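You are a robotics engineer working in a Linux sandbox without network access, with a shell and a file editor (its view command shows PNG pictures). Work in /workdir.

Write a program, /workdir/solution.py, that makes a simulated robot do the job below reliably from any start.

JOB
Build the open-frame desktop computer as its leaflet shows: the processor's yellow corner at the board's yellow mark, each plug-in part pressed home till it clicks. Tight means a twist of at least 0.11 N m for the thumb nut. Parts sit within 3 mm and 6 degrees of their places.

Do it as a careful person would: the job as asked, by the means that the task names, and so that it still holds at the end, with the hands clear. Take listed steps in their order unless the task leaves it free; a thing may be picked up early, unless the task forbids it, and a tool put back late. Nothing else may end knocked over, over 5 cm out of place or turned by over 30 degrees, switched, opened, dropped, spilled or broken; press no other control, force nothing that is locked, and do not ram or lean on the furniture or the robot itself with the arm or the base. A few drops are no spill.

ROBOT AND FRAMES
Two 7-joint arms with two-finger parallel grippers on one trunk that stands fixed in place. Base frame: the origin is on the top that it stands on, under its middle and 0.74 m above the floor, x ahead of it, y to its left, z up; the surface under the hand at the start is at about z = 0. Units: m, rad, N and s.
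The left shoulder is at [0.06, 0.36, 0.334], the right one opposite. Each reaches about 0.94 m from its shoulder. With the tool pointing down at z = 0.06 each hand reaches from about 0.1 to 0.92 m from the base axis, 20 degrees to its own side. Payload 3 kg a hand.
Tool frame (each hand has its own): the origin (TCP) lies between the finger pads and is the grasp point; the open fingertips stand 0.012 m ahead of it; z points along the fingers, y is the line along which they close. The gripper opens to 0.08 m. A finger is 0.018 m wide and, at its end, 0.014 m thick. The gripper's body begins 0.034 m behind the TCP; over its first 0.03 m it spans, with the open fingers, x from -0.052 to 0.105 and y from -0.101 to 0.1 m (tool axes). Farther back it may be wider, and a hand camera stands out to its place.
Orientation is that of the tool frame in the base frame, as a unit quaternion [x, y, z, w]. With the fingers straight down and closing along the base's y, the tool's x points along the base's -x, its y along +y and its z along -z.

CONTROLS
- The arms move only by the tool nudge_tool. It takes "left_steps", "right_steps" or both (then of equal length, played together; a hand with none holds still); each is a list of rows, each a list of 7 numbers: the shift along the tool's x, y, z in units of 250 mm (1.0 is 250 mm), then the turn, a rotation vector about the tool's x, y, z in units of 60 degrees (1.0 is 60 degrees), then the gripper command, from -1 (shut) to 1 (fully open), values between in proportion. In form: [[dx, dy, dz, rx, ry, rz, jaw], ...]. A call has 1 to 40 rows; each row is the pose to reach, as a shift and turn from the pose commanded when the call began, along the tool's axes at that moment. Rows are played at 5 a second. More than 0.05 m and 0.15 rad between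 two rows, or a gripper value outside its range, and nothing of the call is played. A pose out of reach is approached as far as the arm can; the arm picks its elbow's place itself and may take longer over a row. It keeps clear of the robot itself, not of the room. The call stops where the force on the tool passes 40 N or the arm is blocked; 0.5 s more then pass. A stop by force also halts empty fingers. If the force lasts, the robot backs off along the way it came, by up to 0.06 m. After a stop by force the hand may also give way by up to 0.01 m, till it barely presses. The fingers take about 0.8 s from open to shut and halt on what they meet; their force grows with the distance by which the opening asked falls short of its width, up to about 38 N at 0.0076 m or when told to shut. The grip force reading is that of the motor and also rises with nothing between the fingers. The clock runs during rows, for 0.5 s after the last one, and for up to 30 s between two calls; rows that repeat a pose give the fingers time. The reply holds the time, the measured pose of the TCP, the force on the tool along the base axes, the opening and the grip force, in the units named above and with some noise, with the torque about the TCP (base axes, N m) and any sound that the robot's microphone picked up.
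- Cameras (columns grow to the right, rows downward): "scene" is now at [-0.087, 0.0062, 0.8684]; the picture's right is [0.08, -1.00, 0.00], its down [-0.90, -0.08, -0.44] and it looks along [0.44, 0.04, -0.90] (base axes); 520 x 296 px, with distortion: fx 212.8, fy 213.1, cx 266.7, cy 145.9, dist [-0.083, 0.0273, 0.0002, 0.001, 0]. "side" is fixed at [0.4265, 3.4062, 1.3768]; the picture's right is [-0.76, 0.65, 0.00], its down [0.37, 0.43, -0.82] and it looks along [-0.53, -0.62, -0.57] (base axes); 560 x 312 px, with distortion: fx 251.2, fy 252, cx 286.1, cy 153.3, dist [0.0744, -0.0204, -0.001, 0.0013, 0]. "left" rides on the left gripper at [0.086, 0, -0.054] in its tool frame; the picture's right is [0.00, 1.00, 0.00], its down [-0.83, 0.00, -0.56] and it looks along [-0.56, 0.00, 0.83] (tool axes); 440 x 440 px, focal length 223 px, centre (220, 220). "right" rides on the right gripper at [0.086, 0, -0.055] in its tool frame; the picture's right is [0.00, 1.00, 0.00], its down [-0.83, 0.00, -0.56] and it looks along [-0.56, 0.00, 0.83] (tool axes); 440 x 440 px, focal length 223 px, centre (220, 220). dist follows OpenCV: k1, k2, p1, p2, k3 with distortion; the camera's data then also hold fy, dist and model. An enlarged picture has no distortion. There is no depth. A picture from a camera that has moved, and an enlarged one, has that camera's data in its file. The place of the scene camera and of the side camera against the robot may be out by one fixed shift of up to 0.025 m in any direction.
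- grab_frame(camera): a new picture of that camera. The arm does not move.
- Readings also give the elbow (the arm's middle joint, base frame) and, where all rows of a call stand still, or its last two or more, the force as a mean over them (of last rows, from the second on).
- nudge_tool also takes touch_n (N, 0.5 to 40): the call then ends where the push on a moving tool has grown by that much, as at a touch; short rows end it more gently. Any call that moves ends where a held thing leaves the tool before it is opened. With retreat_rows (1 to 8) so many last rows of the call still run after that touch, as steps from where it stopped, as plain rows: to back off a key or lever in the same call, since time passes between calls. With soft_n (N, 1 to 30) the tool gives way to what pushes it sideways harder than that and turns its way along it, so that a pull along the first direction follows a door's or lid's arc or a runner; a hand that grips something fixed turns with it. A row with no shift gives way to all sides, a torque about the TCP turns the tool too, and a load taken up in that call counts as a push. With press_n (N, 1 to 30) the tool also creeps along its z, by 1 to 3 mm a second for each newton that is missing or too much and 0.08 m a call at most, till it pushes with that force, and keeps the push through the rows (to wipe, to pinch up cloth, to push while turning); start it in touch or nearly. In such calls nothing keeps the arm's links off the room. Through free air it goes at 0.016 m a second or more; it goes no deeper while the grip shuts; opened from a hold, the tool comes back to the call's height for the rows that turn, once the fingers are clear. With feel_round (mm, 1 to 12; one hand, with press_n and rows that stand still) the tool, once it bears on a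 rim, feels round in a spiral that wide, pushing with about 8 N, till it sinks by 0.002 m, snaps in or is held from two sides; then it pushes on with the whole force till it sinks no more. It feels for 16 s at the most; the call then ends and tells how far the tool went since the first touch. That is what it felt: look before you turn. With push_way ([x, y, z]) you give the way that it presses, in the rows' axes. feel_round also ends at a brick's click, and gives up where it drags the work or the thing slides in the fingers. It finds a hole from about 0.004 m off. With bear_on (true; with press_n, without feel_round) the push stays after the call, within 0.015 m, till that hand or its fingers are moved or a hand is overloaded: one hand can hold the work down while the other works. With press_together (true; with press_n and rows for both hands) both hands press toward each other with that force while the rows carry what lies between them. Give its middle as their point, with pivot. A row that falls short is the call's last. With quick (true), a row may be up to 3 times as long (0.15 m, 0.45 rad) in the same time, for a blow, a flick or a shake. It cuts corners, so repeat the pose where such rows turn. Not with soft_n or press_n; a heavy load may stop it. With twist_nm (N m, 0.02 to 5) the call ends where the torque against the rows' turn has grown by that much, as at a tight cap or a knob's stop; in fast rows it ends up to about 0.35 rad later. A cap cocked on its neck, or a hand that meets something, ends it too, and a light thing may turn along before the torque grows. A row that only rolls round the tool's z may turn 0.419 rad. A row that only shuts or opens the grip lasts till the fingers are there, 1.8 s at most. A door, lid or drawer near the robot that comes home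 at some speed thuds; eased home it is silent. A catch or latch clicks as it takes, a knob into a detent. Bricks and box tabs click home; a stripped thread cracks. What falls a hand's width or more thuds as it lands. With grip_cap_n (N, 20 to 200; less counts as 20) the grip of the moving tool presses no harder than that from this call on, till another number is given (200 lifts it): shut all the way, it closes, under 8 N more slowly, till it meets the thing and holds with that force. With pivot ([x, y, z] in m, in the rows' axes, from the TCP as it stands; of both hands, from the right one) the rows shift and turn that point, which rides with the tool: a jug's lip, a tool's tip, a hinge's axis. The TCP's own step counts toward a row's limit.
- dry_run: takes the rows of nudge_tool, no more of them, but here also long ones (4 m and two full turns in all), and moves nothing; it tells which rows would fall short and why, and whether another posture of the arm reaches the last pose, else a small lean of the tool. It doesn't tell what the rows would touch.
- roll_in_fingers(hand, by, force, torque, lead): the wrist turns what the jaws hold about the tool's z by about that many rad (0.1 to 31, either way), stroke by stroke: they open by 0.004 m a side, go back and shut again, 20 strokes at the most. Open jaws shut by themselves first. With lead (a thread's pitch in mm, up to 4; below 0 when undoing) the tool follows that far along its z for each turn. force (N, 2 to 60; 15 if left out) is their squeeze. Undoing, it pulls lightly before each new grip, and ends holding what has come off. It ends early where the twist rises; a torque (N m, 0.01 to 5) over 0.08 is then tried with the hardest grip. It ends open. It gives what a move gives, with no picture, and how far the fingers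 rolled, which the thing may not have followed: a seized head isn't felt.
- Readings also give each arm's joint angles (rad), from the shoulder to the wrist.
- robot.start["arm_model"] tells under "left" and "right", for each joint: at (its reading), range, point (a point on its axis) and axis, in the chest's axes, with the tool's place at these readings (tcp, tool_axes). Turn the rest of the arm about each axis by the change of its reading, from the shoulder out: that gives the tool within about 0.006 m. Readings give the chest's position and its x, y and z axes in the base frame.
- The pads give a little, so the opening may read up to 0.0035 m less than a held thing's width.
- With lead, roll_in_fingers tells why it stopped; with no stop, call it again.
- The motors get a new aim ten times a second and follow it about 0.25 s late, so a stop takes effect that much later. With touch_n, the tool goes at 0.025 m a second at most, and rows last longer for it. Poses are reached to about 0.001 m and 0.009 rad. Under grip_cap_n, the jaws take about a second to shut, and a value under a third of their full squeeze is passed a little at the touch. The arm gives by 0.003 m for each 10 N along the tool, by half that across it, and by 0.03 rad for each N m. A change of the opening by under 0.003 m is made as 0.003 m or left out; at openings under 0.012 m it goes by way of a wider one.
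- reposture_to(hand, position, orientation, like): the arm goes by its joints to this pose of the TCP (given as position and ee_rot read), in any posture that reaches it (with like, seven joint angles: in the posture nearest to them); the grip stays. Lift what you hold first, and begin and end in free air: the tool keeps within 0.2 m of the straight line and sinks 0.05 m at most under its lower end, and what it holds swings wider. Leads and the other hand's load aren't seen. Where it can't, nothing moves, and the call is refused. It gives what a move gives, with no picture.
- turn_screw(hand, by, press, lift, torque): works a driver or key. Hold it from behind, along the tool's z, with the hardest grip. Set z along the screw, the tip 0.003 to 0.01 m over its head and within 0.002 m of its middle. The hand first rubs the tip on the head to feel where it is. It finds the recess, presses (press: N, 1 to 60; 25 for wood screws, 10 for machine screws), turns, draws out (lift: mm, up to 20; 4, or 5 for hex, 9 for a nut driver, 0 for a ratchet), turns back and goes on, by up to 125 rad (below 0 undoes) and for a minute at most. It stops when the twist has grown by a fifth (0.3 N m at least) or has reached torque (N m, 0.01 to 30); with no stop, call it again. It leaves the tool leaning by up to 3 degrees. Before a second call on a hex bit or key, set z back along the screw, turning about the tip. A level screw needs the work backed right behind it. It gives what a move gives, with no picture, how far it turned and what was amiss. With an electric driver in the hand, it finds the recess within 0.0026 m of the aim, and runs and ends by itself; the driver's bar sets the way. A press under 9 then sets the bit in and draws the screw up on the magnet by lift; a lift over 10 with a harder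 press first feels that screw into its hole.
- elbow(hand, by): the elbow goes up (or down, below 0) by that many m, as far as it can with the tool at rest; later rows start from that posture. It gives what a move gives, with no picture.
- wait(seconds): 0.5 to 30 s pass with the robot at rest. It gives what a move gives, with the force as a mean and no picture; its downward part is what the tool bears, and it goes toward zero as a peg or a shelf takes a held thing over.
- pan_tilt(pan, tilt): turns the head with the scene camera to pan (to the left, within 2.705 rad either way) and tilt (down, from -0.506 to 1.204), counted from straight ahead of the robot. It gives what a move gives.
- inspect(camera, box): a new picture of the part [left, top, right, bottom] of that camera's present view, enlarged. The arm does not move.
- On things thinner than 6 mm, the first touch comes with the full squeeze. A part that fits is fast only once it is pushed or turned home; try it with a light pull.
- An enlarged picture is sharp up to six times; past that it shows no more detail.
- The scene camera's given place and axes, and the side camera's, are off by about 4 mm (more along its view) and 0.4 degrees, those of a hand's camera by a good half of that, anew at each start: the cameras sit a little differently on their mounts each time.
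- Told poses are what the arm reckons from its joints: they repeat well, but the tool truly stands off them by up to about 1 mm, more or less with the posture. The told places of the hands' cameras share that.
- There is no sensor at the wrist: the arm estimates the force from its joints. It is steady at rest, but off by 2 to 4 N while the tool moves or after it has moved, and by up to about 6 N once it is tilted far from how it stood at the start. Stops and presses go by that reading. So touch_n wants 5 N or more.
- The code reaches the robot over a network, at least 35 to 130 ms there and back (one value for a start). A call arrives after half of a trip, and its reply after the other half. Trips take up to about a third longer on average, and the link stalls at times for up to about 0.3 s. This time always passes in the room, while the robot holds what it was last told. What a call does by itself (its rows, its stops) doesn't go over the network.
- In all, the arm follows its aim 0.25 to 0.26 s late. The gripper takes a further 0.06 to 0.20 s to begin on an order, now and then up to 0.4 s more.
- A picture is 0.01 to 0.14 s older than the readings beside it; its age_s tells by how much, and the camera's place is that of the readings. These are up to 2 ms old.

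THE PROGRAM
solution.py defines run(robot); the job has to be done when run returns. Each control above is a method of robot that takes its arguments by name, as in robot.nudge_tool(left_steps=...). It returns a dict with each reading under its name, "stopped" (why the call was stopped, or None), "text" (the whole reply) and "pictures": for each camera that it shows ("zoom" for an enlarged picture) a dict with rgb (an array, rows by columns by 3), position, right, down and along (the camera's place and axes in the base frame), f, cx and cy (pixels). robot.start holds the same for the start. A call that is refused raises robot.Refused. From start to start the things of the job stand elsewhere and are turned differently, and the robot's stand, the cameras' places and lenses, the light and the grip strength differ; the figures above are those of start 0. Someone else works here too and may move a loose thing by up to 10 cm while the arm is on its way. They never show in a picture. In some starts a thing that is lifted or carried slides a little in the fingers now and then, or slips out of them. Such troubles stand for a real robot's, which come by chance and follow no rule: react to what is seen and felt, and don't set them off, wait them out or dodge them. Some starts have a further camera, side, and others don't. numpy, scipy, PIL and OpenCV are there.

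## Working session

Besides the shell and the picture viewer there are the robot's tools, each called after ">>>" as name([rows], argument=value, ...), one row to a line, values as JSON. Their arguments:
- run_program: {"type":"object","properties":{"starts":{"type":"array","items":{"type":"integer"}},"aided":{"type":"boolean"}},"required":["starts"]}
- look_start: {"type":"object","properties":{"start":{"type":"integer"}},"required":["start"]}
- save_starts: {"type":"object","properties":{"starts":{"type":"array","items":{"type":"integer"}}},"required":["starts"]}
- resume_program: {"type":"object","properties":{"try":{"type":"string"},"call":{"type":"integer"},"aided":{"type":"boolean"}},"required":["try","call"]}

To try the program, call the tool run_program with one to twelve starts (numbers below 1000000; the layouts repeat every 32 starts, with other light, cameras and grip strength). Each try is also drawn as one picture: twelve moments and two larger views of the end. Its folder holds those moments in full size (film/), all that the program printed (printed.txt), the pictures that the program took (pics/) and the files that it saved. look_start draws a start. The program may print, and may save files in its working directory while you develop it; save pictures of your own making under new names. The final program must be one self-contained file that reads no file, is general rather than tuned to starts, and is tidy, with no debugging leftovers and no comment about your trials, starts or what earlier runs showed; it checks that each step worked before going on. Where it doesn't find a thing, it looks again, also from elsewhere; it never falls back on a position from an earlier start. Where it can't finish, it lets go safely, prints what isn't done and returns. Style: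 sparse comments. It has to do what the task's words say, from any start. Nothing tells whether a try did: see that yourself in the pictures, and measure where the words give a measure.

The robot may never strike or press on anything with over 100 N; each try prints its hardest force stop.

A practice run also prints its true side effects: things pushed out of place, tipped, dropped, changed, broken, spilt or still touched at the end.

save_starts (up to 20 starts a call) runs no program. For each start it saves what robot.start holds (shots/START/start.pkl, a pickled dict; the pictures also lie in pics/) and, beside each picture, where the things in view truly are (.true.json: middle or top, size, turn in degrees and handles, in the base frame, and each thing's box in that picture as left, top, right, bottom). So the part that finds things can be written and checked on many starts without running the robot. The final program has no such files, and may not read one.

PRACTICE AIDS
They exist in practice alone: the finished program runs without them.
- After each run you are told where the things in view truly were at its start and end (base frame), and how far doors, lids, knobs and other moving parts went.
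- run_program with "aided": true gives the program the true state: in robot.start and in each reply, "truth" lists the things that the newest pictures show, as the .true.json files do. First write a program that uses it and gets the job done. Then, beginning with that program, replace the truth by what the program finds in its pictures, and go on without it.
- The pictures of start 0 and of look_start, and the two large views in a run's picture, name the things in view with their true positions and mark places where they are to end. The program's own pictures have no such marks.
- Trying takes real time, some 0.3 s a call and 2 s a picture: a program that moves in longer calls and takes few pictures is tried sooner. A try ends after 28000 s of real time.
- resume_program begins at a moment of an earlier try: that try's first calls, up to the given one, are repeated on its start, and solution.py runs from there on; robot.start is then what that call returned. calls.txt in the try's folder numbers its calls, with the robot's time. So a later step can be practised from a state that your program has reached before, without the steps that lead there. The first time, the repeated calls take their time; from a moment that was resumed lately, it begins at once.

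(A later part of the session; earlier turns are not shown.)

```bash
cd /workdir && cat dev/p2_parts.py
```

```text
# ---------------------------------------------------------------- the parts
# Each has its origin under its middle, with x to the right, y to the rear and z up as the leaflet draws it.

SIGNS = list(itertools.product((-1, 1), (-1, 1)))
UPRIGHT, UPSIDE_DOWN = [pose()], [pose(rx=180)]
ON_X, ON_Y = [pose(ry=90), pose(ry=-90)], [pose(rx=90), pose(rx=-90)]
ANY_WAY = UPRIGHT + UPSIDE_DOWN + ON_X + ON_Y
FLIPS, QUARTERS = [pose(rx=180), pose(ry=180), pose(rz=180)], [pose(rz=90), pose(rz=180), pose(rz=270)]
STUDS = [(76 * x, 76 * y) for x, y in SIGNS]
BOARD_ON_STAND, BOARD_ON_FRAME = 23.0, 29.0


class Part:
    """`body`: the box to grip; `turns`: its symmetry about z (0 if round); `rests`: how it is laid out;
    `rivals`: turns about the body's middle that leave it looking nearly the same."""

    def __init__(self, name, solids, body=None, turns=1, rests=UPRIGHT, rivals=(), step=1.5):
        self.name, self.shape, self.turns = name, Shape(solids, step), turns
        self.body = None if body is None else np.reshape(body, (3, 2)).astype(float)
        self.rests = list(rests)
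        self.rivals = [pose(*self.body.mean(1)) @ turn @ pose(*-self.body.mean(1)) for turn in rivals]
        self.radius = self.shape.radius

    def balls(self, T):
        """Balls that cover the part at pose T."""
        counts = np.ceil(self.shape.half / 14).astype(int)
        cell = self.shape.half / counts
        middles = list(itertools.product(*((2 * np.arange(n) + 1 - n) * c for n, c in zip(counts, cell))))
        return np.c_[apply(T, self.shape.middle + middles), np.full(len(middles), norm(cell))]


def overturned(part):
    return pose(*part.shape.middle, rx=180) @ pose(*-part.shape.middle)


def block(x, y, a, b, z0, z1, paint, **more):
    return box(x - a, x + a, y - b, y + b, z0, z1, paint, **more)


def socket(x, y, a, b, top, wall, paint, foot=0.0):
    return [block(x, y, a, b, foot, top, paint), block(x, y, a - wall, b - wall, top, top + 0.02, 'mouth')]


def ring(r, height, paint):
    return [lathe(0, 0, [(r - 0.5, 0), (r, 0.5), (r, height - 0.5), (r - 0.5, height)], paint, 32, crease=50),
            disc(0, 0, 2.8, height + 0.03, 'mouth', 20, weight=0.4), disc(0, 0, 2.8, -0.01, 'mouth', 20, weight=0.4)]


def corner_mark(x, y, z):
    return prism([(x, y), (x + 12, y), (x, y + 12)], z, z + 0.05, 'yellow')


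def board_solids():
    solids = [block(0, 0, 85, 85, -3, 0, 'pcb'), box(-85, -60.3, -51.2, 56, -0.5, 30, 'steel', bevel=0.6),
              block(-14, -47, 43, 10.7, 0, 3, 'black'), block(-10, 12, 23.75, 23.75, 0, 3, 'black'),
              block(-10, 12, 17.1, 17.1, 0, 3.05, 'gold'), corner_mark(-41.35, -19.33, 0)]
    solids += [disc(x, y, 5.5, 0.03, 'gold') for x, y in STUDS]
    for row in [(-36, 73, 13.4, 3.7, 7, 1.6, 'black'), (4, 73, 9.15, 5.4, 12, 1.8, 'steel'),
                (35, 4, 3.5, 66, 7.4, 1.55, 'black'), (56, 4, 3.5, 66, 7.4, 1.55, 'black'),
                (77, 4, 6.5, 27, 12, 1.85, 'cream'), (76, -46, 5.35, 7.9, 9, 1.6, 'black'),
                (-11, -71, 45, 3.9, 11.5, 2.1, 'cream')]:
        solids += socket(*row)
    for a, b in SIGNS:
        solids += [block(-10 + 22.85 * a, 12 + 18.05 * b, 1.45, 6.25, 3, 5.9, 'steel'),
                   block(-10 + 18.05 * a, 12 + 22.85 * b, 6.25, 1.45, 3, 5.9, 'steel'),
                   block(-14 + 38.2 * a, -47 + 12.15 * b, 6.1, 0.85, 0, 7.3, 'black')]
    for a in (-1, 1):
        solids += [block(-14 + 43.05 * a, -47, 1.25, 13, 0, 7.3, 'black'),
                   lathe(-10, 12 + 36.5 * a, [(1.8, 0), (1.8, 17), (0.8, 19)], 'gold', 12)]
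    for y in range(-12, 44, 11):
        solids += [block(-52.4, y, 3.25, 3.25, 0, 6, 'frame'), lathe(-45, y, [(2.5, 0), (2.5, 5.7)], 'steel', 12)]
    return solids


def holder_solids():
    solids = [prism(rounded(-115, 115, -117.5, 117.5, 6), 0, 8, 'rack')]
    for x, y, a, b, top in [(-88, 35, 6.5, 68.5, 15), (-50, 35, 6.5, 68.5, 15), (-5, 60, 8.8, 29.3, 18),
                            (85, 73, 15.4, 6, 14), (85, 25, 11.4, 7.5, 18), (0, -97.3, 59.5, 3.4, 19.5)]:
        solids.append(block(x, y, a, b, 8, top, 'rack'))
    return solids + socket(35, -12, 8, 10.4, 15.5, 5.2, 'rack', 8) + socket(-20, -85, 47.5, 6.7, 17, 5.4, 'rack', 8)


LEAFLET = Part('leaflet', [block(0, 148.5, 210, 148.5, -2, 0, 'white').moved(pose(rx=63))], step=6)
MAT = Part('mat', [box(-620, 630, -900, 0, -2, 0, 'table')], step=6)
FOOTING = Part('robot', [
    lathe(0, 0, [(54, 0), (54, 20), (44, 70)], 'frame'), box(-80, 68, -30, 30, 60, 135, 'black')] + [
    solid.moved(pose(60, y)) for y in (-360, 360) for solid in (
        prism([(14, -96), (14, 96), (-140, -74), (-140, 74)], 0, 16, 'white'),
        Solid([(*p, z) for x, r, z in ((0, 74, 0), (0, 74, 30), (0, 57, 140), (-90, 66, 0), (-90, 60, 95))
               for p in circle(x, 0, r)], 'white'),
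        lathe(0, 0, [(58, 140), (58, 333)], 'white'))], step=5)
FRAME = Part('frame', [prism(rounded(-107.1, 107.1, -107.1, 107.1, 11.6), 1.6, 11.9, 'frame'),
                       box(-100.4, 100.4, -105.3, -97.4, 12, 12.2, 'stripe')]
             + [lathe(x, y, [(2.1, 12), (2.1, 36.7), (1.05, 38.2)], 'white', 16) for x, y in STUDS], step=2)
STUD = Part('stud', [lathe(0, 0, [(2.1, 0), (2.1, 7.7), (1.05, 9.2)], 'white')], step=0.5)
HOLDER = Part('card holder', holder_solids(), step=2.5)
PAD = Part('processor block', [block(0, 0, 16, 26, 0, 14, 'white', bevel=0.6)], (-16, 16, -26, 26, 0, 14), rivals=FLIPS)
REST = Part('board rest', [block(0, 0, 60, 60, 0, 20, 'white', weight=0.01)])
BOARD = Part('main board', board_solids(), (-85, -60.3, -51.2, 56, 7, 30))
SPACER = Part('spacer', ring(6, 14, 'gold'), (-6, 6, -6, 6, 0, 14), 0, step=0.7)
NUT = Part('thumb nut', ring(7.95, 10, 'red'), (-8, 8, -8, 8, 0, 10), 0, step=0.7)
DRIVE = Part('drive', [block(0, 0, 40, 9.9, 0, 2.1, 'black'), block(0, 0, 40, 9.8, 2.1, 9, 'teal')]
             + [block(0, 4.5 * k, 40, 0.78, 9, 12.8, 'teal') for k in range(-2, 3)],
             (-40, 40, -10, 10, 0, 12.8), 2)
PROCESSOR = Part('processor', [block(0, 0, 20, 20, 0, 1.4, 'pcb'), block(0, 0, 19.9, 19.9, -0.02, 0, 'green', weight=0),
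                               block(0, 0, 16.5, 16.5, 1.4, 4.5, 'steel', bevel=0.35), corner_mark(-15, -15, 4.5)],
                 (-16.5, 16.5, -16.5, 16.5, 1.4, 4.5), rivals=QUARTERS, step=1)
STICK = Part('boot stick', [block(0, 0, 6, 2.3, 0, 10, 'steel'), block(0, 0, 9, 4, 9.5, 41.8, 'yellow', bevel=1.2)],
             (-9, 9, -4, 4, 11, 42), 2, rivals=FLIPS[:1], step=1)
WIRELESS = Part('wireless card', [block(0, 0, 10.5, 0.8, 0, 4, 'gold'), block(0, 0, 10.5, 0.8, 4, 32, 'green'),
                                  box(-9.4, 9.4, -3.1, -0.8, 9, 28, 'steel')],
                (-10.4, 10.4, -3.2, 0.8, 8, 32), rivals=FLIPS, step=1)
SINK = Part('heat sink', [block(3.06 * k, 0, 0.55, 28, 11, 34, 'fins', weight=1.0 if abs(k) == 9 else 0.25)
                          for k in range(-9, 10)]
            + [block(0, 0, 28, 28, 7.9, 11, 'fins'), block(0, 0, 27.9, 27.9, 7.85, 7.9, 'steel', weight=0),
               block(0, 0, 17.7, 17.7, 0, 4.4, 'orange'), block(0, 0, 8, 42.5, 4.4, 7.4, 'steel')]
            + [disc(0, y, 2.75, z, 'mouth', 16) for y in (-36.5, 36.5) for z in (4.39, 7.43)]
            + [lathe(23.5 * a, 23.5 * b, [(1.4, 34), (1.4, 39), (1, 40)], 'steel', 12) for a, b in SIGNS],
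            (-28, 28, -28, 28, 8, 34), 2)
FAN = Part('fan', [block(0, 0, 28, 28, 0, 14, 'orange'), disc(0, 0, 25.8, 14.03, 'black', 48),
                   disc(0, 0, 25.8, -0.01, 'black', 48), block(0, 0, 26, 1.5, -0.1, 0, 'orange'),
                   block(0, 0, 1.5, 26, -0.1, 0, 'orange')]
           + [disc(23.5 * a, 23.5 * b, 2.1, z, 'mouth', 12) for a, b in SIGNS for z in (14.03, -0.01)],
           (-28, 28, -28, 28, 0, 14), 4)
MEMORY = Part('memory module', [block(0, 0, 0.7, 63, 0, 4, 'gold'), block(0, 0, 0.7, 63, 4, 7, 'pcb'),
                                block(0, 0, 3, 66.5, 6.3, 33.8, 'red'), box(-3.25, 3.25, 29.8, 62.3, 27, 34, 'white')],
              (-3, 3, -66, 66, 7, 33.7), rivals=FLIPS)
POWER = Part('power module', [block(0, 0, 3.4, 24, 0, 11, 'black'),
                              block(0, 0, 4.5, 25, 10.5, 40, 'purple', bevel=0.6)],
             (-4.5, 4.5, -25, 25, 11, 40), 2, rivals=FLIPS[:1])
BUTTON = Part('power button', [block(0, 0, 2.45, 5, 0, 8, 'black'), block(0, 0, 7.9, 7.9, 7.9, 24, 'white', bevel=0.8),
                               lathe(0, 0, [(5.4, 24), (5.4, 25.5)], 'green')],
              (-8, 8, -8, 8, 8, 24), 2, ON_X[:1] + ON_Y[:1], ANY_WAY[1:] + [T @ pose(rz=90) for T in ANY_WAY], 0.8)
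CARD = Part('graphics card', [box(-58, 92, -0.8, 1.8, 9, 66, 'black'), block(0, 0, 42, 0.8, 4.2, 9, 'black'),
                              box(-42, -31.1, -0.8, 0.8, 0, 4.2, 'gold'), box(-28.9, 42, -0.8, 0.8, 0, 4.2, 'gold'),
                              box(-54, 90, -17, -0.8, 11, 65.5, 'blue', bevel=0.8),
                              box(-59.3, -58, -17, 1.8, 9, 70, 'steel')],
            (-54, 90, -17, 1.8, 9, 66), 1, ON_Y[:1])

DRAB = CARD, SINK, BUTTON, PAD  # their colours tell little
IN_HOLDER = [(MEMORY, pose(-88, 35, 9)), (MEMORY, pose(-50, 35, 9)), (POWER, pose(-5, 60, 9)),
             (STICK, pose(85, 25, 9)), (WIRELESS, pose(85, 73, 9))]
STOCKED = Part('card holder', HOLDER.shape.solids + [s.moved(T) for part, T in IN_HOLDER for s in part.shape.solids],
               step=2.5)
```

```bash
cd /workdir && grep -v "^push\|^ *rivals\|option\|REFUSED" runs/053_start131/log.txt | sed -n '/^go failed left 260/,$p' | cut -c1-200 | head -90
```

```text
go failed left 260.0,360.0,480.0,180.0,0.0,180.0 False
glide failed left 463.2,22.3,516.5,-154.4,36.5,54.7 False
glide failed left 463.2,22.3,516.5,-154.4,36.5,54.7 False
regard thumb nut 0.31 0.1,0.3,0.0,-0.0 0.33 0.5,0.1,0.6,-0.0 
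regard thumb nut 0.31 0.1,0.3,0.0,-0.0 0.53 -0.5,-0.1,-8.0,33.1 SLID
base 0.46 1.4,-0.2,0.6 297.5,50.1,29.4,-87.1
regard thumb nut 0.39 -0.2,-0.0,-0.1,0.0 0.38 -0.7,-0.0,-1.8,-0.0 
regard thumb nut 0.39 -0.2,-0.0,-0.1,0.0 0.41 1.9,-0.1,-1.3,33.7 
base 0.43 -0.3,-0.0,-0.5 298.0,49.3,28.8,-87.7
stud 0.77 -0.3,0.5
regard thumb nut 0.37 -0.1,-0.0,-0.0,0.0 0.39 2.6,-0.1,3.7,0.0 
regard thumb nut 0.37 -0.1,-0.0,-0.0,0.0 0.49 6.8,-0.2,1.8,14.4 
rise 0.0 depth 16.0
LOST thumb nut 224.3,-29.2,46.2,-0.1,-0.1,-137.4
leads thumb nut 0.2,209.1,140.0,20.0,32.9 0.0,464.3,-52.1,19.1,0.0 0.0,222.3,-244.1,22.1,0.0 0.0,208.3,197.9,5.0,0.0 0.0,286.3,-206.1,13.1,0.0 -1.2,216.6,-206.3,17.5,106.5
leads thumb nut 3.7,380.9,-257.1,31.8,92.1 3.7,354.4,-257.5,35.0,104.7 0.0,563.0,-74.5,51.2,81.6 0.0,146.3,369.9,5.0,0.0 -0.0,451.1,-88.8,21.9,90.1 -3.5,495.4,-49.9,19.1,48.0
leads thumb nut 11.7,437.6,76.1,6.5,99.7 2.5,346.3,-362.5,21.1,92.2 1.7,486.0,-62.1,9.3,94.2 0.0,560.9,-80.0,48.0,19.0 0.0,567.6,63.6,51.6,110.9 0.0,572.2,83.6,68.4,14.0
FOUND thumb nut 1.33 441.8,77.0,7.0,-90.0,-36.8,91.5 436.8,76.9,7.0
pinches 1.7,1.4,1.4,1.4,1.4,1.7,1.8,1.5,1.7,1.7,2.2,1.8,2.1,1.4,2.0,1.7,1.7,1.7,1.4,1.7,2.0,2.3,1.7,2.1
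excess inf 47 rough 1.56
plan thumb nut 1.56 left grip 8.3,-5.9,5.1,-89.6,-3.1,37.9 depth 16.2 open 19.76 436.7,80.0,16.7,-179.5,1.1,94.6 None
locate thumb nut 0.86 0.32 440.6,77.1,7.1,-89.9,-36.8,91.3 moved -1.2,0.1,0.1,0.0,0.1,-0.1
locate thumb nut 0.66 0.26 440.7,77.0,7.1,-90.1,-36.8,90.7 moved 0.1,0.0,0.0,-0.0,-0.1,-0.7
room 3.96
width 9.8 for 10.76 N 35.9 -0.2,0.3,-0.2
PUT DOWN thumb nut
#1210 nudge_tool {'touch_n': 6} z 16.9 F -0.9,-1.6,1.4 Mz 0.03 w 9.8 stopped in row 9 (left hand): TOUCH (on line)
LOST thumb nut 462.1,204.8,6.9,-90.0,-36.6,150.7
FOUND thumb nut 1.3 458.5,195.9,6.6,-90.0,49.5,-26.8 460.7,200.4,6.6
pinches 1.2,1.2,1.7,1.2,1.4,1.6,1.6,1.4,1.6,1.2,1.8,1.2,1.6,1.6,1.6,1.7,1.6,1.3,1.3,1.6,1.2,1.7,1.9,1.2
excess inf 53 rough 1.26
plan thumb nut 1.26 left grip -7.6,-6.8,5.0,89.8,-0.7,130.1 depth 15.76 open 19.18 460.9,200.3,16.8,179.8,0.4,152.6 None
locate thumb nut 0.86 0.17 457.3,196.0,7.8,-90.0,49.5,-26.0 moved -1.2,0.1,1.2,0.0,-0.0,0.7
locate thumb nut 0.87 0.11 457.3,196.0,8.1,-90.0,49.5,-26.0 moved -0.0,0.0,0.2,-0.0,-0.0,0.0
room 6.0
width 9.8 for 10.18 N 35.7 -0.1,0.4,0.1
PUT DOWN thumb nut
#1238 nudge_tool {'touch_n': 6} z 17.4 F -1.6,-2.4,1.0 Mz -0.11 w 9.8 stopped in row 9 (left hand): TOUCH (on line)
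LOST thumb nut 457.6,195.6,7.3,-90.2,49.5,-26.4
FOUND thumb nut 1.34 463.0,204.5,7.1,90.0,34.6,-26.1 460.8,200.0,7.1
pinches 1.2,1.2,1.2,1.2,1.5,1.5,1.7,1.2,1.5,1.2,1.2,1.5,2.0,1.6,1.6,1.9,1.5,1.6,1.6,1.5,1.8,1.2,1.6,2.0
excess inf 59 rough 1.23
plan thumb nut 1.23 left grip -6.0,-9.2,5.0,90.0,0.3,145.6 depth 14.94 open 19.09 461.0,199.9,18.1,180.0,-0.2,154.1 None
locate thumb nut 0.89 0.11 457.5,195.4,8.2,-90.0,34.6,-26.3 moved -1.1,-0.2,1.1,0.0,-0.0,-0.1
locate thumb nut 0.83 0.07 457.6,195.4,7.7,-89.9,34.6,-26.5 moved 0.1,0.0,-0.5,0.0,-0.0,-0.3
room 6.0
width 9.5 for 10.09 N 35.4 -0.1,0.0,0.2
PUT DOWN thumb nut
#1266 nudge_tool {'touch_n': 6} z 18.3 F -0.9,-1.1,-0.2 Mz 0.0 w 9.8 stopped in row 9 (left hand): TOUCH (on line)
LOST thumb nut 457.6,195.7,7.4,-90.0,34.5,-26.4
FOUND thumb nut 1.37 463.1,204.7,7.3,90.0,35.1,-26.5 460.9,200.2,7.3
pinches 1.2,1.1,1.2,1.2,1.5,1.5,1.7,1.1,1.5,1.6,1.2,1.2,1.6,1.5,1.5,1.2,1.7,1.3,1.5,1.6,1.5,1.5,1.7,1.5
excess inf 65 rough 1.21
plan thumb nut 1.21 left grip -5.8,-8.4,5.0,90.0,-0.8,144.9 depth 15.74 open 19.2 461.0,200.2,17.5,180.0,0.0,152.8 None
locate thumb nut 0.87 0.1 457.4,195.6,8.2,-90.0,35.1,-26.1 moved -1.3,-0.2,0.9,-0.0,0.0,0.4
locate thumb nut 0.78 0.08 457.5,195.6,7.8,-90.0,35.1,-26.3 moved 0.1,0.0,-0.4,0.0,-0.0,-0.3
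room 6.0
width 9.8 for 10.2 N 35.6 0.1,-0.0,-0.1
PUT DOWN thumb nut
#1294 nudge_tool {'touch_n': 6} z 17.7 F -0.4,-2.0,1.2 Mz 0.07 w 9.8 stopped in row 9 (left hand): TOUCH (on line)
LOST thumb nut 457.8,196.1,7.3,-90.2,35.2,-26.2
FOUND thumb nut 1.19 457.9,196.1,7.4,-90.0,27.1,-27.5 460.2,200.5,7.4
pinches 1.2,1.1,1.2,1.5,1.2,1.5,1.5,1.2,1.5,1.8,1.6,1.6,1.5,1.2,1.6,1.5,1.5,1.2,1.4,1.5,1.6,1.6,1.3,1.3
excess inf 71 rough 1.21
plan thumb nut 1.21 left grip -4.6,-9.1,5.0,90.0,0.2,152.9 depth 15.71 open 19.08 460.3,200.5,17.6,180.0,0.0,152.8 None
locate thumb nut 0.87 0.15 457.4,195.8,6.6,-90.0,27.1,-27.5 moved -0.5,-0.3,-0.8,0.0,0.0,-0.1
locate thumb nut 0.84 0.09 457.2,195.9,7.6,-90.0,27.1,-27.6 moved -0.1,0.1,1.0,-0.0,0.0,-0.1
room 6.0
width 9.8 for 10.08 N 35.9 -0.3,0.5,0.2
PUT DOWN thumb nut
#1322 nudge_tool {'touch_n': 6} z 17.6 F 0.1,-1.9,-0.4 Mz -0.03 w 9.8 stopped in row 9 (left hand): TOUCH (on line)
LOST thumb nut 457.2,195.9,7.5,-90.2,27.1,-27.6
FOUND thumb nut 1.35 458.2,195.6,7.0,-90.0,-58.0,-28.0 460.6,200.0,7.0
pinches 1.2,1.2,1.1,1.3,1.5,1.6,1.6,1.5,1.2,1.6,1.8,1.8,1.6,1.6,1.3,1.5,1.7,1.7,1.1,1.6,1.2,1.4,1.5,1.3
excess inf 77 rough 1.21
plan thumb nut 1.21 left grip 8.9,-5.6,5.0,90.0,0.8,-122.1 depth 15.47 open 19.21 460.5,200.0,17.4,180.0,0.2,152.9 None
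locate thumb nut 0.87 0.19 457.0,195.4,8.2,-90.0,-58.0,-27.4 moved -1.2,-0.1,1.3,0.0,-0.0,0.5
locate thumb nut 0.81 0.11 457.1,195.5,7.9,-89.8,-58.0,-27.9 moved 0.1,0.0,-0.4,0.1,-0.0,-0.4
room 6.0
width 9.8 for 10.21 N 35.6 -0.5,-0.1,-0.3
PUT DOWN thumb nut
#1350 nudge_tool {'touch_n': 6} z 18.1 F 0.3,-2.7,1.0 Mz 0.07 w 9.8 stopped in row 9 (left hand): TOUCH (on line)
LOST thumb nut 457.7,195.6,7.3,-89.7,-58.1,-28.1
STOPPED the thumb nut would not go in Traceback (most recent call last):
  File "solution.py", line 2897, in run
    job.build()
    ~~~~~~~~~^^
  File "solution.py", line 2063, in build
    self.fill(self.seats[0])
    ~~~~~~~~~^^^^^^^^^^^^^^^
```

```bash
cd /workdir && grep -v "^push\|^ *rivals\|option\|REFUSED" runs/053_start135/log.txt | sed -n '/checkpoint 19/,/checkpoint 18/p' | cut -c1-210 > /tmp/s135.txt; wc -l /tmp/s135.txt; head -70 /tmp/s135.txt; echo ...; tail -75 /tmp/s135.txt
```

```text
17 /tmp/s135.txt
== checkpoint 19 call 188 t 252.5 real 272
plan spacer 5.05 right grip 3.1,0.0,17.6,180.0,-15.0,180.0 depth 8 open 28.0 67.8,92.3,17.6,-180.0,-15.0,-150.0 None
locate spacer 0.83 0.72 64.7,92.2,1.3,-0.0,-0.0,30.0 moved -0.3,1.5,1.2,-0.0,-0.0,-0.0
locate spacer 0.71 0.41 64.7,92.2,0.5,0.1,-0.1,30.0 moved -0.0,-0.0,-0.7,0.1,-0.0,-0.0
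room 4.99
width 11.1 for 12.0 N 38.0 -0.2,0.3,-0.3
regard spacer 0.82 -0.1,-0.0,-0.0,-0.0 0.82 -0.0,-0.0,-0.1,-0.0 
base 0.76 -0.3,-0.1,-1.0 296.9,-141.0,-0.2,0.8
regard spacer 0.82 0.1,-0.0,0.0,-0.0 0.82 -0.1,-0.0,0.2,-0.0 
base 0.68 -0.2,0.2,0.1 296.8,-140.7,-0.1,0.8
stud 0.68 -0.0,0.1
regard spacer 0.75 -0.0,0.1,-0.0,-0.0 0.75 0.0,0.1,-0.0,-0.0 
rise 0.0 depth 8.0
above 0 0 0.1,-0.3,29.3,0.1,-0.0,-0.0 cmd 0.0,0.0
#230 nudge_tool {'touch_n': 7} z 30.3 F -1.4,-1.5,-0.7 Mz 0.04 w 11.1 stopped in row 17 (right hand): TOUCH (on line)
lowered 0 0 0.7,-0.3,0.4,0.0,-0.1,0.1 -0.6
== checkpoint 18 call 234 t 311.3 real 311
...
== checkpoint 19 call 188 t 252.5 real 272
plan spacer 5.05 right grip 3.1,0.0,17.6,180.0,-15.0,180.0 depth 8 open 28.0 67.8,92.3,17.6,-180.0,-15.0,-150.0 None
locate spacer 0.83 0.72 64.7,92.2,1.3,-0.0,-0.0,30.0 moved -0.3,1.5,1.2,-0.0,-0.0,-0.0
locate spacer 0.71 0.41 64.7,92.2,0.5,0.1,-0.1,30.0 moved -0.0,-0.0,-0.7,0.1,-0.0,-0.0
room 4.99
width 11.1 for 12.0 N 38.0 -0.2,0.3,-0.3
regard spacer 0.82 -0.1,-0.0,-0.0,-0.0 0.82 -0.0,-0.0,-0.1,-0.0 
base 0.76 -0.3,-0.1,-1.0 296.9,-141.0,-0.2,0.8
regard spacer 0.82 0.1,-0.0,0.0,-0.0 0.82 -0.1,-0.0,0.2,-0.0 
base 0.68 -0.2,0.2,0.1 296.8,-140.7,-0.1,0.8
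stud 0.68 -0.0,0.1
regard spacer 0.75 -0.0,0.1,-0.0,-0.0 0.75 0.0,0.1,-0.0,-0.0 
rise 0.0 depth 8.0
above 0 0 0.1,-0.3,29.3,0.1,-0.0,-0.0 cmd 0.0,0.0
#230 nudge_tool {'touch_n': 7} z 30.3 F -1.4,-1.5,-0.7 Mz 0.04 w 11.1 stopped in row 17 (right hand): TOUCH (on line)
lowered 0 0 0.7,-0.3,0.4,0.0,-0.1,0.1 -0.6
== checkpoint 18 call 234 t 311.3 real 311
```

```bash
cd /workdir && grep -n "checkpoint" runs/053_start135/log.txt; grep -v "^push\|^ *rivals\|option\|REFUSED" runs/053_start135/log.txt | sed -n '/checkpoint 18/,/checkpoint 17/p' | cut -c1-210 > /tmp/s135.txt; wc -l /tmp/s135.txt; head -60 /tmp/s135.txt; echo ...; tail -85 /tmp/s135.txt
```

```text
23:== checkpoint survey call 142 t 187.4 real 220
38:== checkpoint 19 call 188 t 252.5 real 272
54:== checkpoint 18 call 234 t 311.3 real 311
73:== checkpoint 17 call 274 t 354.9 real 344
667:== checkpoint 16 call 1360 t 3177.2 real 3786
685:== checkpoint 15 call 1397 t 3224.4 real 3818
737:== checkpoint 14 call 1583 t 3649.1 real 4058
787:== checkpoint 13 call 1741 t 3966.4 real 4194
831:== checkpoint 12 call 1865 t 4219.9 real 4303
872:== checkpoint 11 call 1975 t 4438.7 real 4417
905:== checkpoint 10 call 2047 t 4535.2 real 4465
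922:== checkpoint 9 call 2087 t 4581.7 real 4488
948:== checkpoint 8 call 2133 t 4641.0 real 4524
966:== checkpoint 7 call 2169 t 4685.8 real 4549
1042:== checkpoint 6 call 2363 t 5016.3 real 4767
1066:== checkpoint 5 call 2402 t 5063.3 real 4797
1119:== checkpoint 4 call 2485 t 5167.8 real 4861
1614:== checkpoint 3 call 3337 t 6951.7 real 6135
1652:== checkpoint 2 call 3390 t 7011.8 real 6172
1678:== checkpoint 1 call 3431 t 7056.9 real 6203
1731:== checkpoint 0 call 3510 t 7162.3 real 6272
20 /tmp/s135.txt
== checkpoint 18 call 234 t 311.3 real 311
plan spacer 2.78 right grip 0.0,0.0,15.0,180.0,0.0,180.0 depth 11 open 28.0 442.8,93.1,15.0,-180.0,0.0,-170.0 None
locate spacer 0.71 0.2 441.4,95.8,0.3,0.1,0.0,10.0 moved -1.4,2.6,0.3,0.1,0.1,-0.0
locate spacer 0.64 0.15 441.2,96.0,0.8,0.2,0.1,10.0 moved -0.2,0.2,0.4,0.1,0.1,0.0
room 4.45
width 10.5 for 12.0 N 38.3 -0.2,-0.0,-0.0
regard spacer 0.71 0.0,-0.1,-0.1,-0.0 0.71 0.1,-0.1,-0.1,0.0 
base 0.63 -0.6,-1.1,-1.0 296.1,-141.9,-1.1,0.9
regard spacer 0.74 0.2,0.0,-0.1,-0.0 0.75 0.2,0.0,-0.1,-0.0 
base 0.53 1.0,0.0,-0.1 297.3,-141.7,-1.2,0.7
stud 0.67 0.7,0.7
regard spacer 0.76 0.1,-0.1,-0.1,0.0 0.76 0.1,-0.1,-0.1,0.0 
rise 0.0 depth 11.0
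above 0 0 0.1,0.6,29.1,0.2,0.2,-0.2 cmd 0.0,-0.0
#267 nudge_tool {'touch_n': 7} z 53.6 F -0.3,-0.1,-1.8 Mz 0.11 w 10.5 stopped in row 3 (right hand): TOUCH (on line)
lowered 0 0 0.2,-0.9,28.2,-0.4,-0.3,-0.2 -2.0
above 1.3 0 -0.9,0.2,28.9,-0.0,-0.1,-0.0 cmd -1.3,-0.0
#270 nudge_tool {'touch_n': 7} z 28.0 F -0.9,-0.7,0.3 Mz 0.07 w 10.5 stopped in row 16 (right hand): TOUCH (on line)
lowered 1.3 0 -1.3,0.1,2.6,-0.0,-0.1,-0.0 -0.2
== checkpoint 17 call 274 t 354.9 real 344
...
== checkpoint 18 call 234 t 311.3 real 311
plan spacer 2.78 right grip 0.0,0.0,15.0,180.0,0.0,180.0 depth 11 open 28.0 442.8,93.1,15.0,-180.0,0.0,-170.0 None
locate spacer 0.71 0.2 441.4,95.8,0.3,0.1,0.0,10.0 moved -1.4,2.6,0.3,0.1,0.1,-0.0
locate spacer 0.64 0.15 441.2,96.0,0.8,0.2,0.1,10.0 moved -0.2,0.2,0.4,0.1,0.1,0.0
room 4.45
width 10.5 for 12.0 N 38.3 -0.2,-0.0,-0.0
regard spacer 0.71 0.0,-0.1,-0.1,-0.0 0.71 0.1,-0.1,-0.1,0.0 
base 0.63 -0.6,-1.1,-1.0 296.1,-141.9,-1.1,0.9
regard spacer 0.74 0.2,0.0,-0.1,-0.0 0.75 0.2,0.0,-0.1,-0.0 
base 0.53 1.0,0.0,-0.1 297.3,-141.7,-1.2,0.7
stud 0.67 0.7,0.7
regard spacer 0.76 0.1,-0.1,-0.1,0.0 0.76 0.1,-0.1,-0.1,0.0 
rise 0.0 depth 11.0
above 0 0 0.1,0.6,29.1,0.2,0.2,-0.2 cmd 0.0,-0.0
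#267 nudge_tool {'touch_n': 7} z 53.6 F -0.3,-0.1,-1.8 Mz 0.11 w 10.5 stopped in row 3 (right hand): TOUCH (on line)
lowered 0 0 0.2,-0.9,28.2,-0.4,-0.3,-0.2 -2.0
above 1.3 0 -0.9,0.2,28.9,-0.0,-0.1,-0.0 cmd -1.3,-0.0
#270 nudge_tool {'touch_n': 7} z 28.0 F -0.9,-0.7,0.3 Mz 0.07 w 10.5 stopped in row 16 (right hand): TOUCH (on line)
lowered 1.3 0 -1.3,0.1,2.6,-0.0,-0.1,-0.0 -0.2
== checkpoint 17 call 274 t 354.9 real 344
```

```bash
cd /workdir && sed -n '73,667p' runs/053_start135/log.txt | grep -v "^push\|^ *rivals\|option\|REFUSED" | cut -c1-210 > /tmp/s135.txt; wc -l /tmp/s135.txt; head -48 /tmp/s135.txt; echo ...; grep -n "MAKE ROOM\|FOUND\|LOST\|PUT DOWN" /tmp/s135.txt; echo ...; tail -62 /tmp/s135.txt
```

```text
507 /tmp/s135.txt
== checkpoint 17 call 274 t 354.9 real 344
plan spacer 4.91 right grip -3.1,0.0,17.6,180.0,15.0,180.0 depth 8 open 28.0 189.7,290.4,17.6,180.0,15.0,-20.0 None
locate spacer 0.62 0.11 186.6,292.3,1.6,0.1,-0.1,160.0 moved -0.2,0.9,1.6,-0.0,0.1,0.0
locate spacer 0.68 0.1 186.5,292.5,1.4,0.2,-0.2,160.0 moved -0.1,0.1,-0.2,-0.1,0.2,0.0
room 3.86
width 10.8 for 12.0 N 38.0 0.1,0.2,-0.2
regard spacer 0.83 -0.2,-0.1,0.1,-0.0 0.83 -0.2,-0.1,0.2,-0.0 
#292 reposture_to {} z 112.2 F 0.1,0.7,0.0 Mz 0.03 w 0.0 stopped (right hand): the held thing left the tool; the commanded pose is now the measured one
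LOST spacer 403.1,-39.6,94.3,0.1,0.1,40.5
leads spacer 12.6,444.1,-48.4,5.0,97.7 4.9,440.8,-128.8,3.0,90.5 4.9,311.4,52.1,37.4,92.8 0.0,554.7,76.6,34.0,71.6 0.0,540.5,-119.3,15.6,105.6 0.0,550.2,50.4,28.9,85.9
FOUND spacer 1.26 450.7,-47.0,5.3,90.0,46.6,-83.4 443.7,-47.8,5.3
pinches 1.8,1.8,1.7,1.7,2.0,2.2,1.6,2.2,1.9,1.9,2.2,1.9,1.7,1.7,1.8,1.7,2.1,1.8,2.4,1.9,1.8,1.9,2.3,1.9
excess inf 5 rough 1.94
plan spacer 1.94 right grip -3.9,-9.8,6.7,-90.0,3.7,-46.4 depth 14.46 open 23.65 444.0,-52.3,14.8,180.0,0.2,-87.1 None
locate spacer 0.73 0.31 437.0,-48.7,5.6,-90.0,46.6,-84.3 moved 0.2,-0.2,0.3,-0.0,-0.0,-0.9
locate processor 0.28 0.34 486.7,-18.6,0.5,-0.0,0.0,-4.6 moved 2.4,0.2,0.5,-0.0,0.0,-0.5
locate spacer 0.68 0.28 436.9,-48.6,5.8,-90.0,46.6,-85.2 moved -0.1,-0.0,0.1,-0.0,-0.0,-0.9
room 4.05
#325 nudge_tool {'touch_n': 7} z 26.4 F -0.3,-1.7,1.2 Mz -0.04 w 23.7 stopped in row 8 (right hand): TOUCH (on line)
MISSED -0.2,-0.4,-11.1,-0.0,0.0,-0.0
pinches 1.7,1.7,1.7,2.0,2.0,1.7,2.0,1.8,2.1,1.7,2.2,1.6,1.7,1.6,2.3,2.2,2.0,1.5,2.7,2.2,2.6,1.7,1.7,2.4
excess inf 5 rough 1.96
plan spacer 1.96 left grip -6.9,-8.0,7.0,90.0,-2.0,133.9 depth 13.46 open 23.38 443.9,-49.2,16.3,-180.0,-0.5,92.8 None
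locate spacer 0.71 0.34 437.1,-48.6,4.2,-90.0,46.6,-84.0 moved 0.2,0.2,-1.6,-0.0,0.0,1.2
locate processor 0.38 0.3 487.4,-21.5,1.6,0.1,-0.0,-5.0 moved 3.2,-2.7,1.6,0.1,-0.0,-0.9
locate spacer 0.73 0.26 437.0,-48.2,6.6,-90.0,46.6,-84.2 moved -0.2,0.3,2.4,-0.0,0.0,-0.2
room 1.18
#342 nudge_tool {'touch_n': 7} z 30.7 F -0.8,0.0,3.3 Mz -0.08 w 23.4 stopped in row 7 (left hand): TOUCH (on line)
MISSED -0.6,0.7,-13.6,-0.1,0.1,-0.1
pinches 1.6,1.6,1.6,1.8,1.8,1.6,1.6,1.6,1.9,1.7,1.9,1.8,1.9,1.9,1.7,1.9,1.8,1.6,1.8,2.0,1.7,2.1,1.8,1.9
excess inf 5 rough 3.74
plan spacer 3.74 right grip -5.2,-4.9,7.0,-90.2,48.7,-46.8 depth 16.86 open 26.56 443.9,-47.5,13.7,-180.0,-0.2,-132.9 None
locate spacer 0.7 0.33 436.9,-48.9,4.9,-90.0,46.6,-84.1 moved -0.1,-0.6,-1.6,0.0,0.0,0.1
locate spacer 0.75 0.34 436.6,-49.2,6.3,-90.0,46.6,-83.6 moved -0.3,-0.2,1.4,0.0,-0.0,0.5
room 2.24
#357 nudge_tool {'touch_n': 7} z 26.4 F 0.6,-1.0,0.0 Mz 0.06 w 26.7 stopped in row 7 (right hand): TOUCH (on line)
MISSED 0.0,-0.3,-12.9,-0.1,-0.1,0.3
pinches 1.6,1.8,1.6,1.9,2.0,2.1,1.7,1.9,1.9,1.6,1.9,1.9,2.2,1.6,1.8,2.1,2.4,2.0,1.6,1.7,2.1,1.9,2.1,1.6
excess inf 2 rough 3.89
plan spacer 3.89 left grip -5.3,-5.4,6.7,90.0,-42.3,133.4 depth 16.42 open 26.73 443.3,-48.7,13.9,180.0,0.0,54.1 None
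locate spacer 0.75 0.35 436.9,-48.5,4.9,-89.9,46.6,-84.2 moved 0.4,0.6,-1.4,0.0,-0.1,-0.7
locate spacer 0.58 0.28 437.1,-48.2,6.4,-89.7,46.6,-84.3 moved 0.1,0.3,1.5,0.0,-0.1,-0.2
room 2.74
#372 nudge_tool {'touch_n': 7} z 26.6 F -2.1,-1.1,2.9 Mz 0.08 w 26.4 stopped in row 8 (left hand): TOUCH (on line)
MISSED -0.2,0.5,-12.6,0.0,-0.2,-0.2
pinches 1.5,1.8,1.9,1.6,1.7,1.9,1.6,1.6,1.7,2.3,1.8,2.2,1.9,1.7,2.2,2.0,2.0,1.6,1.8,1.6,1.9,1.9,1.6,2.1
excess inf -1 rough 5.97
plan spacer 5.97 left grip -6.1,-5.6,7.1,92.0,-21.5,128.5 depth 15.91 open 26.05 444.1,-47.4,14.7,180.0,4.5,73.9 None
...
9:LOST spacer 403.1,-39.6,94.3,0.1,0.1,40.5
11:FOUND spacer 1.26 450.7,-47.0,5.3,90.0,46.6,-83.4 443.7,-47.8,5.3
89:MAKE ROOM processor
97:PUT DOWN processor
99:LOST processor 560.3,279.6,1.3,0.6,-1.2,-5.7
100:FOUND processor 1.06 561.4,278.7,0.1,0.0,-0.0,-5.7 561.4,278.7,2.3
174:MAKE ROOM main board
181:PUT DOWN main board
183:LOST main board 340.0,279.5,3.8,0.5,-0.1,175.1
184:FOUND main board 0.84 341.0,277.9,3.7,0.8,-0.2,175.3 341.0,278.1,17.2
258:MAKE ROOM fan
265:PUT DOWN fan
267:LOST fan 480.4,-220.1,0.9,-0.2,0.1,0.2
268:FOUND fan 0.92 480.9,-220.1,-0.2,-0.0,0.0,-89.7 480.9,-220.1,6.8
342:MAKE ROOM fan
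349:PUT DOWN fan
351:LOST fan 480.0,-220.0,0.7,-0.2,0.0,0.2
352:FOUND fan 0.89 480.6,-219.9,-0.8,0.0,-0.0,-179.6 480.6,-219.9,6.1
426:MAKE ROOM fan
433:PUT DOWN fan
435:LOST fan 480.8,-220.1,0.8,-0.3,0.1,0.1
436:FOUND fan 0.92 481.5,-220.0,-0.1,-0.0,0.0,-89.7 481.5,-220.0,6.9
444:PUT DOWN spacer
446:LOST spacer 453.3,18.4,7.1,90.6,3.2,96.2
447:FOUND spacer 1.18 455.3,18.0,5.5,-90.0,32.8,-83.7 462.2,18.8,5.5
455:PUT DOWN spacer
457:LOST spacer 465.9,23.9,6.4,90.0,32.8,-54.6
458:FOUND spacer 1.22 468.4,17.3,5.9,-93.6,67.6,74.0 461.5,18.8,5.7
466:PUT DOWN spacer
468:LOST spacer 453.3,21.3,6.1,86.7,67.7,74.3
469:FOUND spacer 1.2 468.3,22.2,5.9,-90.0,58.9,107.8 461.6,20.1,5.9
483:LOST spacer 432.3,-52.7,84.3,0.1,-0.2,11.5
485:FOUND spacer 1.2 436.2,-50.7,14.2,-180.0,0.0,-47.5 436.2,-50.7,7.2
489:LOST spacer 436.1,-51.1,0.5,-0.0,0.1,2.5
491:FOUND spacer 1.15 415.1,20.4,0.7,-0.0,-0.0,24.6 415.1,20.4,7.7
...
LOST spacer 453.3,18.4,7.1,90.6,3.2,96.2
FOUND spacer 1.18 455.3,18.0,5.5,-90.0,32.8,-83.7 462.2,18.8,5.5
pinches 1.8,1.5,1.8,1.8,1.9,2.0,1.5,1.9,1.8,1.7,1.9,1.9,1.7,2.2,1.6,1.8,2.5,2.3,1.9,1.7,1.7,2.0,2.1,1.7
excess inf 5 rough 1.96
plan spacer 1.96 left grip -5.0,6.6,7.6,-89.6,-42.2,-147.8 depth 15.73 open 26.73 461.6,19.4,13.8,180.0,-0.5,138.6 None
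locate spacer 0.67 0.31 468.7,19.9,4.0,90.1,32.8,-84.0 moved -0.4,0.4,-1.5,0.0,-0.1,-0.4
locate spacer 0.66 0.34 468.3,20.0,6.3,90.0,32.8,-84.4 moved -0.5,0.1,2.3,-0.0,0.1,-0.3
room 3.35
width 16.6 for 17.73 N 37.6 -0.4,0.2,-0.1
PUT DOWN spacer
#1176 nudge_tool {'touch_n': 6} z 14.8 F -1.2,0.7,-0.4 Mz 0.16 w 10.1 stopped in row 9 (left hand): TOUCH (on line)
LOST spacer 465.9,23.9,6.4,90.0,32.8,-54.6
FOUND spacer 1.22 468.4,17.3,5.9,-93.6,67.6,74.0 461.5,18.8,5.7
pinches 1.6,1.6,1.9,1.5,1.7,1.7,1.8,1.6,1.6,1.7,1.8,1.7,2.1,1.7,1.8,1.9,1.8,1.5,1.8,2.4,2.0,1.5,1.8,2.1
excess inf 11 rough 1.91
plan spacer 1.91 left grip -8.1,3.3,7.1,-92.5,58.4,-114.5 depth 15.42 open 25.99 461.4,18.8,14.4,-179.9,0.0,-161.1 None
locate spacer 0.63 0.29 454.3,21.1,3.7,86.7,67.6,74.8 moved -0.4,0.9,-1.8,0.0,0.1,0.5
locate spacer 0.59 0.31 453.9,20.9,6.1,86.6,67.7,74.3 moved -0.4,-0.3,2.4,-0.0,-0.0,-0.4
room 3.76
width 10.3 for 16.99 N 38.2 -0.2,0.0,0.0
PUT DOWN spacer
#1204 nudge_tool {'touch_n': 6} z 15.1 F -1.6,-0.1,-0.9 Mz -0.01 w 10.3 stopped in row 9 (left hand): TOUCH (on line)
LOST spacer 453.3,21.3,6.1,86.7,67.7,74.3
FOUND spacer 1.2 468.3,22.2,5.9,-90.0,58.9,107.8 461.6,20.1,5.9
plan spacer 11.55 left grip 6.3,0.0,-1.8,0.0,-90.0,0.0 depth 11.7 open 22.0 470.0,22.7,12.2,178.9,-0.0,-162.2 0.0,0.0,20.5,180.0,0.0,180.0
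locate spacer 0.68 0.31 468.1,22.6,4.3,83.8,-88.8,-65.9 moved -0.2,0.3,-1.6,-0.0,0.1,0.1
locate spacer 0.64 0.32 467.8,22.5,6.2,85.4,-88.8,-67.3 moved -0.2,-0.1,1.9,0.0,-0.0,0.2
room 0.75
width 10.3 for 12.0 N 38.1 0.1,0.0,-0.3
regard spacer 0.75 0.2,0.1,0.0,0.0 0.75 0.1,0.1,0.1,0.0 
meetings 0.6,0.8,1.0,1.0,1.1,1.2,1.3,1.3,1.4,1.5,1.5,1.6,1.7,1.9,1.9,2.0,2.4,2.8,3.2,3.5,3.5,3.5,3.5,3.6,3.6,3.8,4.6,7.0,inf
regard spacer 0.78 -0.0,-0.0,0.0,0.0 0.77 -0.4,-0.0,0.3,0.0 
locate spacer 0.73 0.48 441.2,0.1,334.1,-4.0,-24.1,53.2 moved -1.2,-1.8,0.5,0.0,-0.7,-0.0
room 6.0
width 10.1 for 12.0 N 38.4 0.5,0.0,-0.2
regard spacer 0.79 0.2,0.0,0.3,0.0 0.79 -0.0,0.0,0.4,-0.0 
#1254 reposture_to {} z 105.3 F 0.2,-0.7,0.3 Mz -0.03 w 0.0 heard: thud | stopped (right hand): the held thing left the tool; the commanded pose is now the measured one
LOST spacer 432.3,-52.7,84.3,0.1,-0.2,11.5
leads spacer 11.3,437.3,-50.8,6.2,94.1 7.1,332.0,195.1,16.6,85.6 0.0,549.9,45.6,25.7,97.2 0.0,553.2,75.1,34.2,86.5 0.0,270.3,253.9,23.3,0.0 -2.0,473.2,-142.4,7.7,154.4
FOUND spacer 1.2 436.2,-50.7,14.2,-180.0,0.0,-47.5 436.2,-50.7,7.2
plan spacer 2.69 right grip 0.0,0.0,15.0,180.0,0.0,180.0 depth 11 open 28.0 436.2,-50.7,15.2,180.0,0.0,-177.5 None
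locate spacer 0.7 0.23 436.1,-51.1,0.5,-0.0,0.1,2.5 moved -0.0,-0.3,0.3,-0.0,0.1,0.0
locate spacer 0.3 0.34 435.8,-51.1,1.8,-0.1,0.1,2.5 moved -0.3,0.0,1.3,-0.0,-0.0,-0.0
LOST spacer 436.1,-51.1,0.5,-0.0,0.1,2.5
leads spacer 10.6,334.6,187.9,24.6,90.1 9.4,414.7,21.4,5.1,179.9 5.8,510.8,-37.0,8.6,68.4 0.0,555.9,-25.8,37.2,99.2 0.0,547.0,-82.4,22.7,91.7 0.0,540.6,-207.9,15.9,100.2
FOUND spacer 1.15 415.1,20.4,0.7,-0.0,-0.0,24.6 415.1,20.4,7.7
plan spacer 2.68 left grip 0.0,0.0,15.0,180.0,0.0,180.0 depth 11 open 28.0 415.1,20.4,15.7,-180.0,0.0,-175.4 None
locate spacer 0.56 0.24 414.6,20.7,-1.0,0.0,0.1,4.6 moved -0.4,0.4,-1.7,0.0,0.1,-0.0
locate spacer 0.69 0.25 414.4,20.9,0.5,0.0,0.1,4.6 moved -0.2,0.2,1.6,-0.0,0.0,-0.0
room 4.33
width 10.5 for 12.0 N 38.5 -0.4,-0.2,0.0
regard spacer 0.75 0.0,0.0,-0.2,-0.0 0.75 0.2,0.0,-0.3,0.0 
base 0.68 -0.6,1.0,1.2 296.5,-140.5,-0.0,0.6
regard spacer 0.73 0.2,0.0,-0.1,-0.0 0.73 0.2,0.0,-0.1,0.0 
base 0.66 -0.2,-0.1,0.8 296.4,-140.7,0.8,0.7
stud 0.69 0.1,-0.1
regard spacer 0.76 0.1,0.0,-0.1,-0.0 0.76 0.1,0.0,-0.1,0.0 
rise 0.0 depth 11.0
above 0 0 0.4,0.4,29.5,0.2,0.0,0.1 cmd -0.0,0.0
#1356 nudge_tool {'touch_n': 7} z 27.3 F -0.4,2.0,-0.5 Mz 0.15 w 10.5 stopped in row 17 (left hand): TOUCH (on line)
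lowered 0 0 -0.1,-0.8,-0.1,-0.4,0.1,0.0 1.9
== checkpoint 16 call 1360 t 3177.2 real 3786
```

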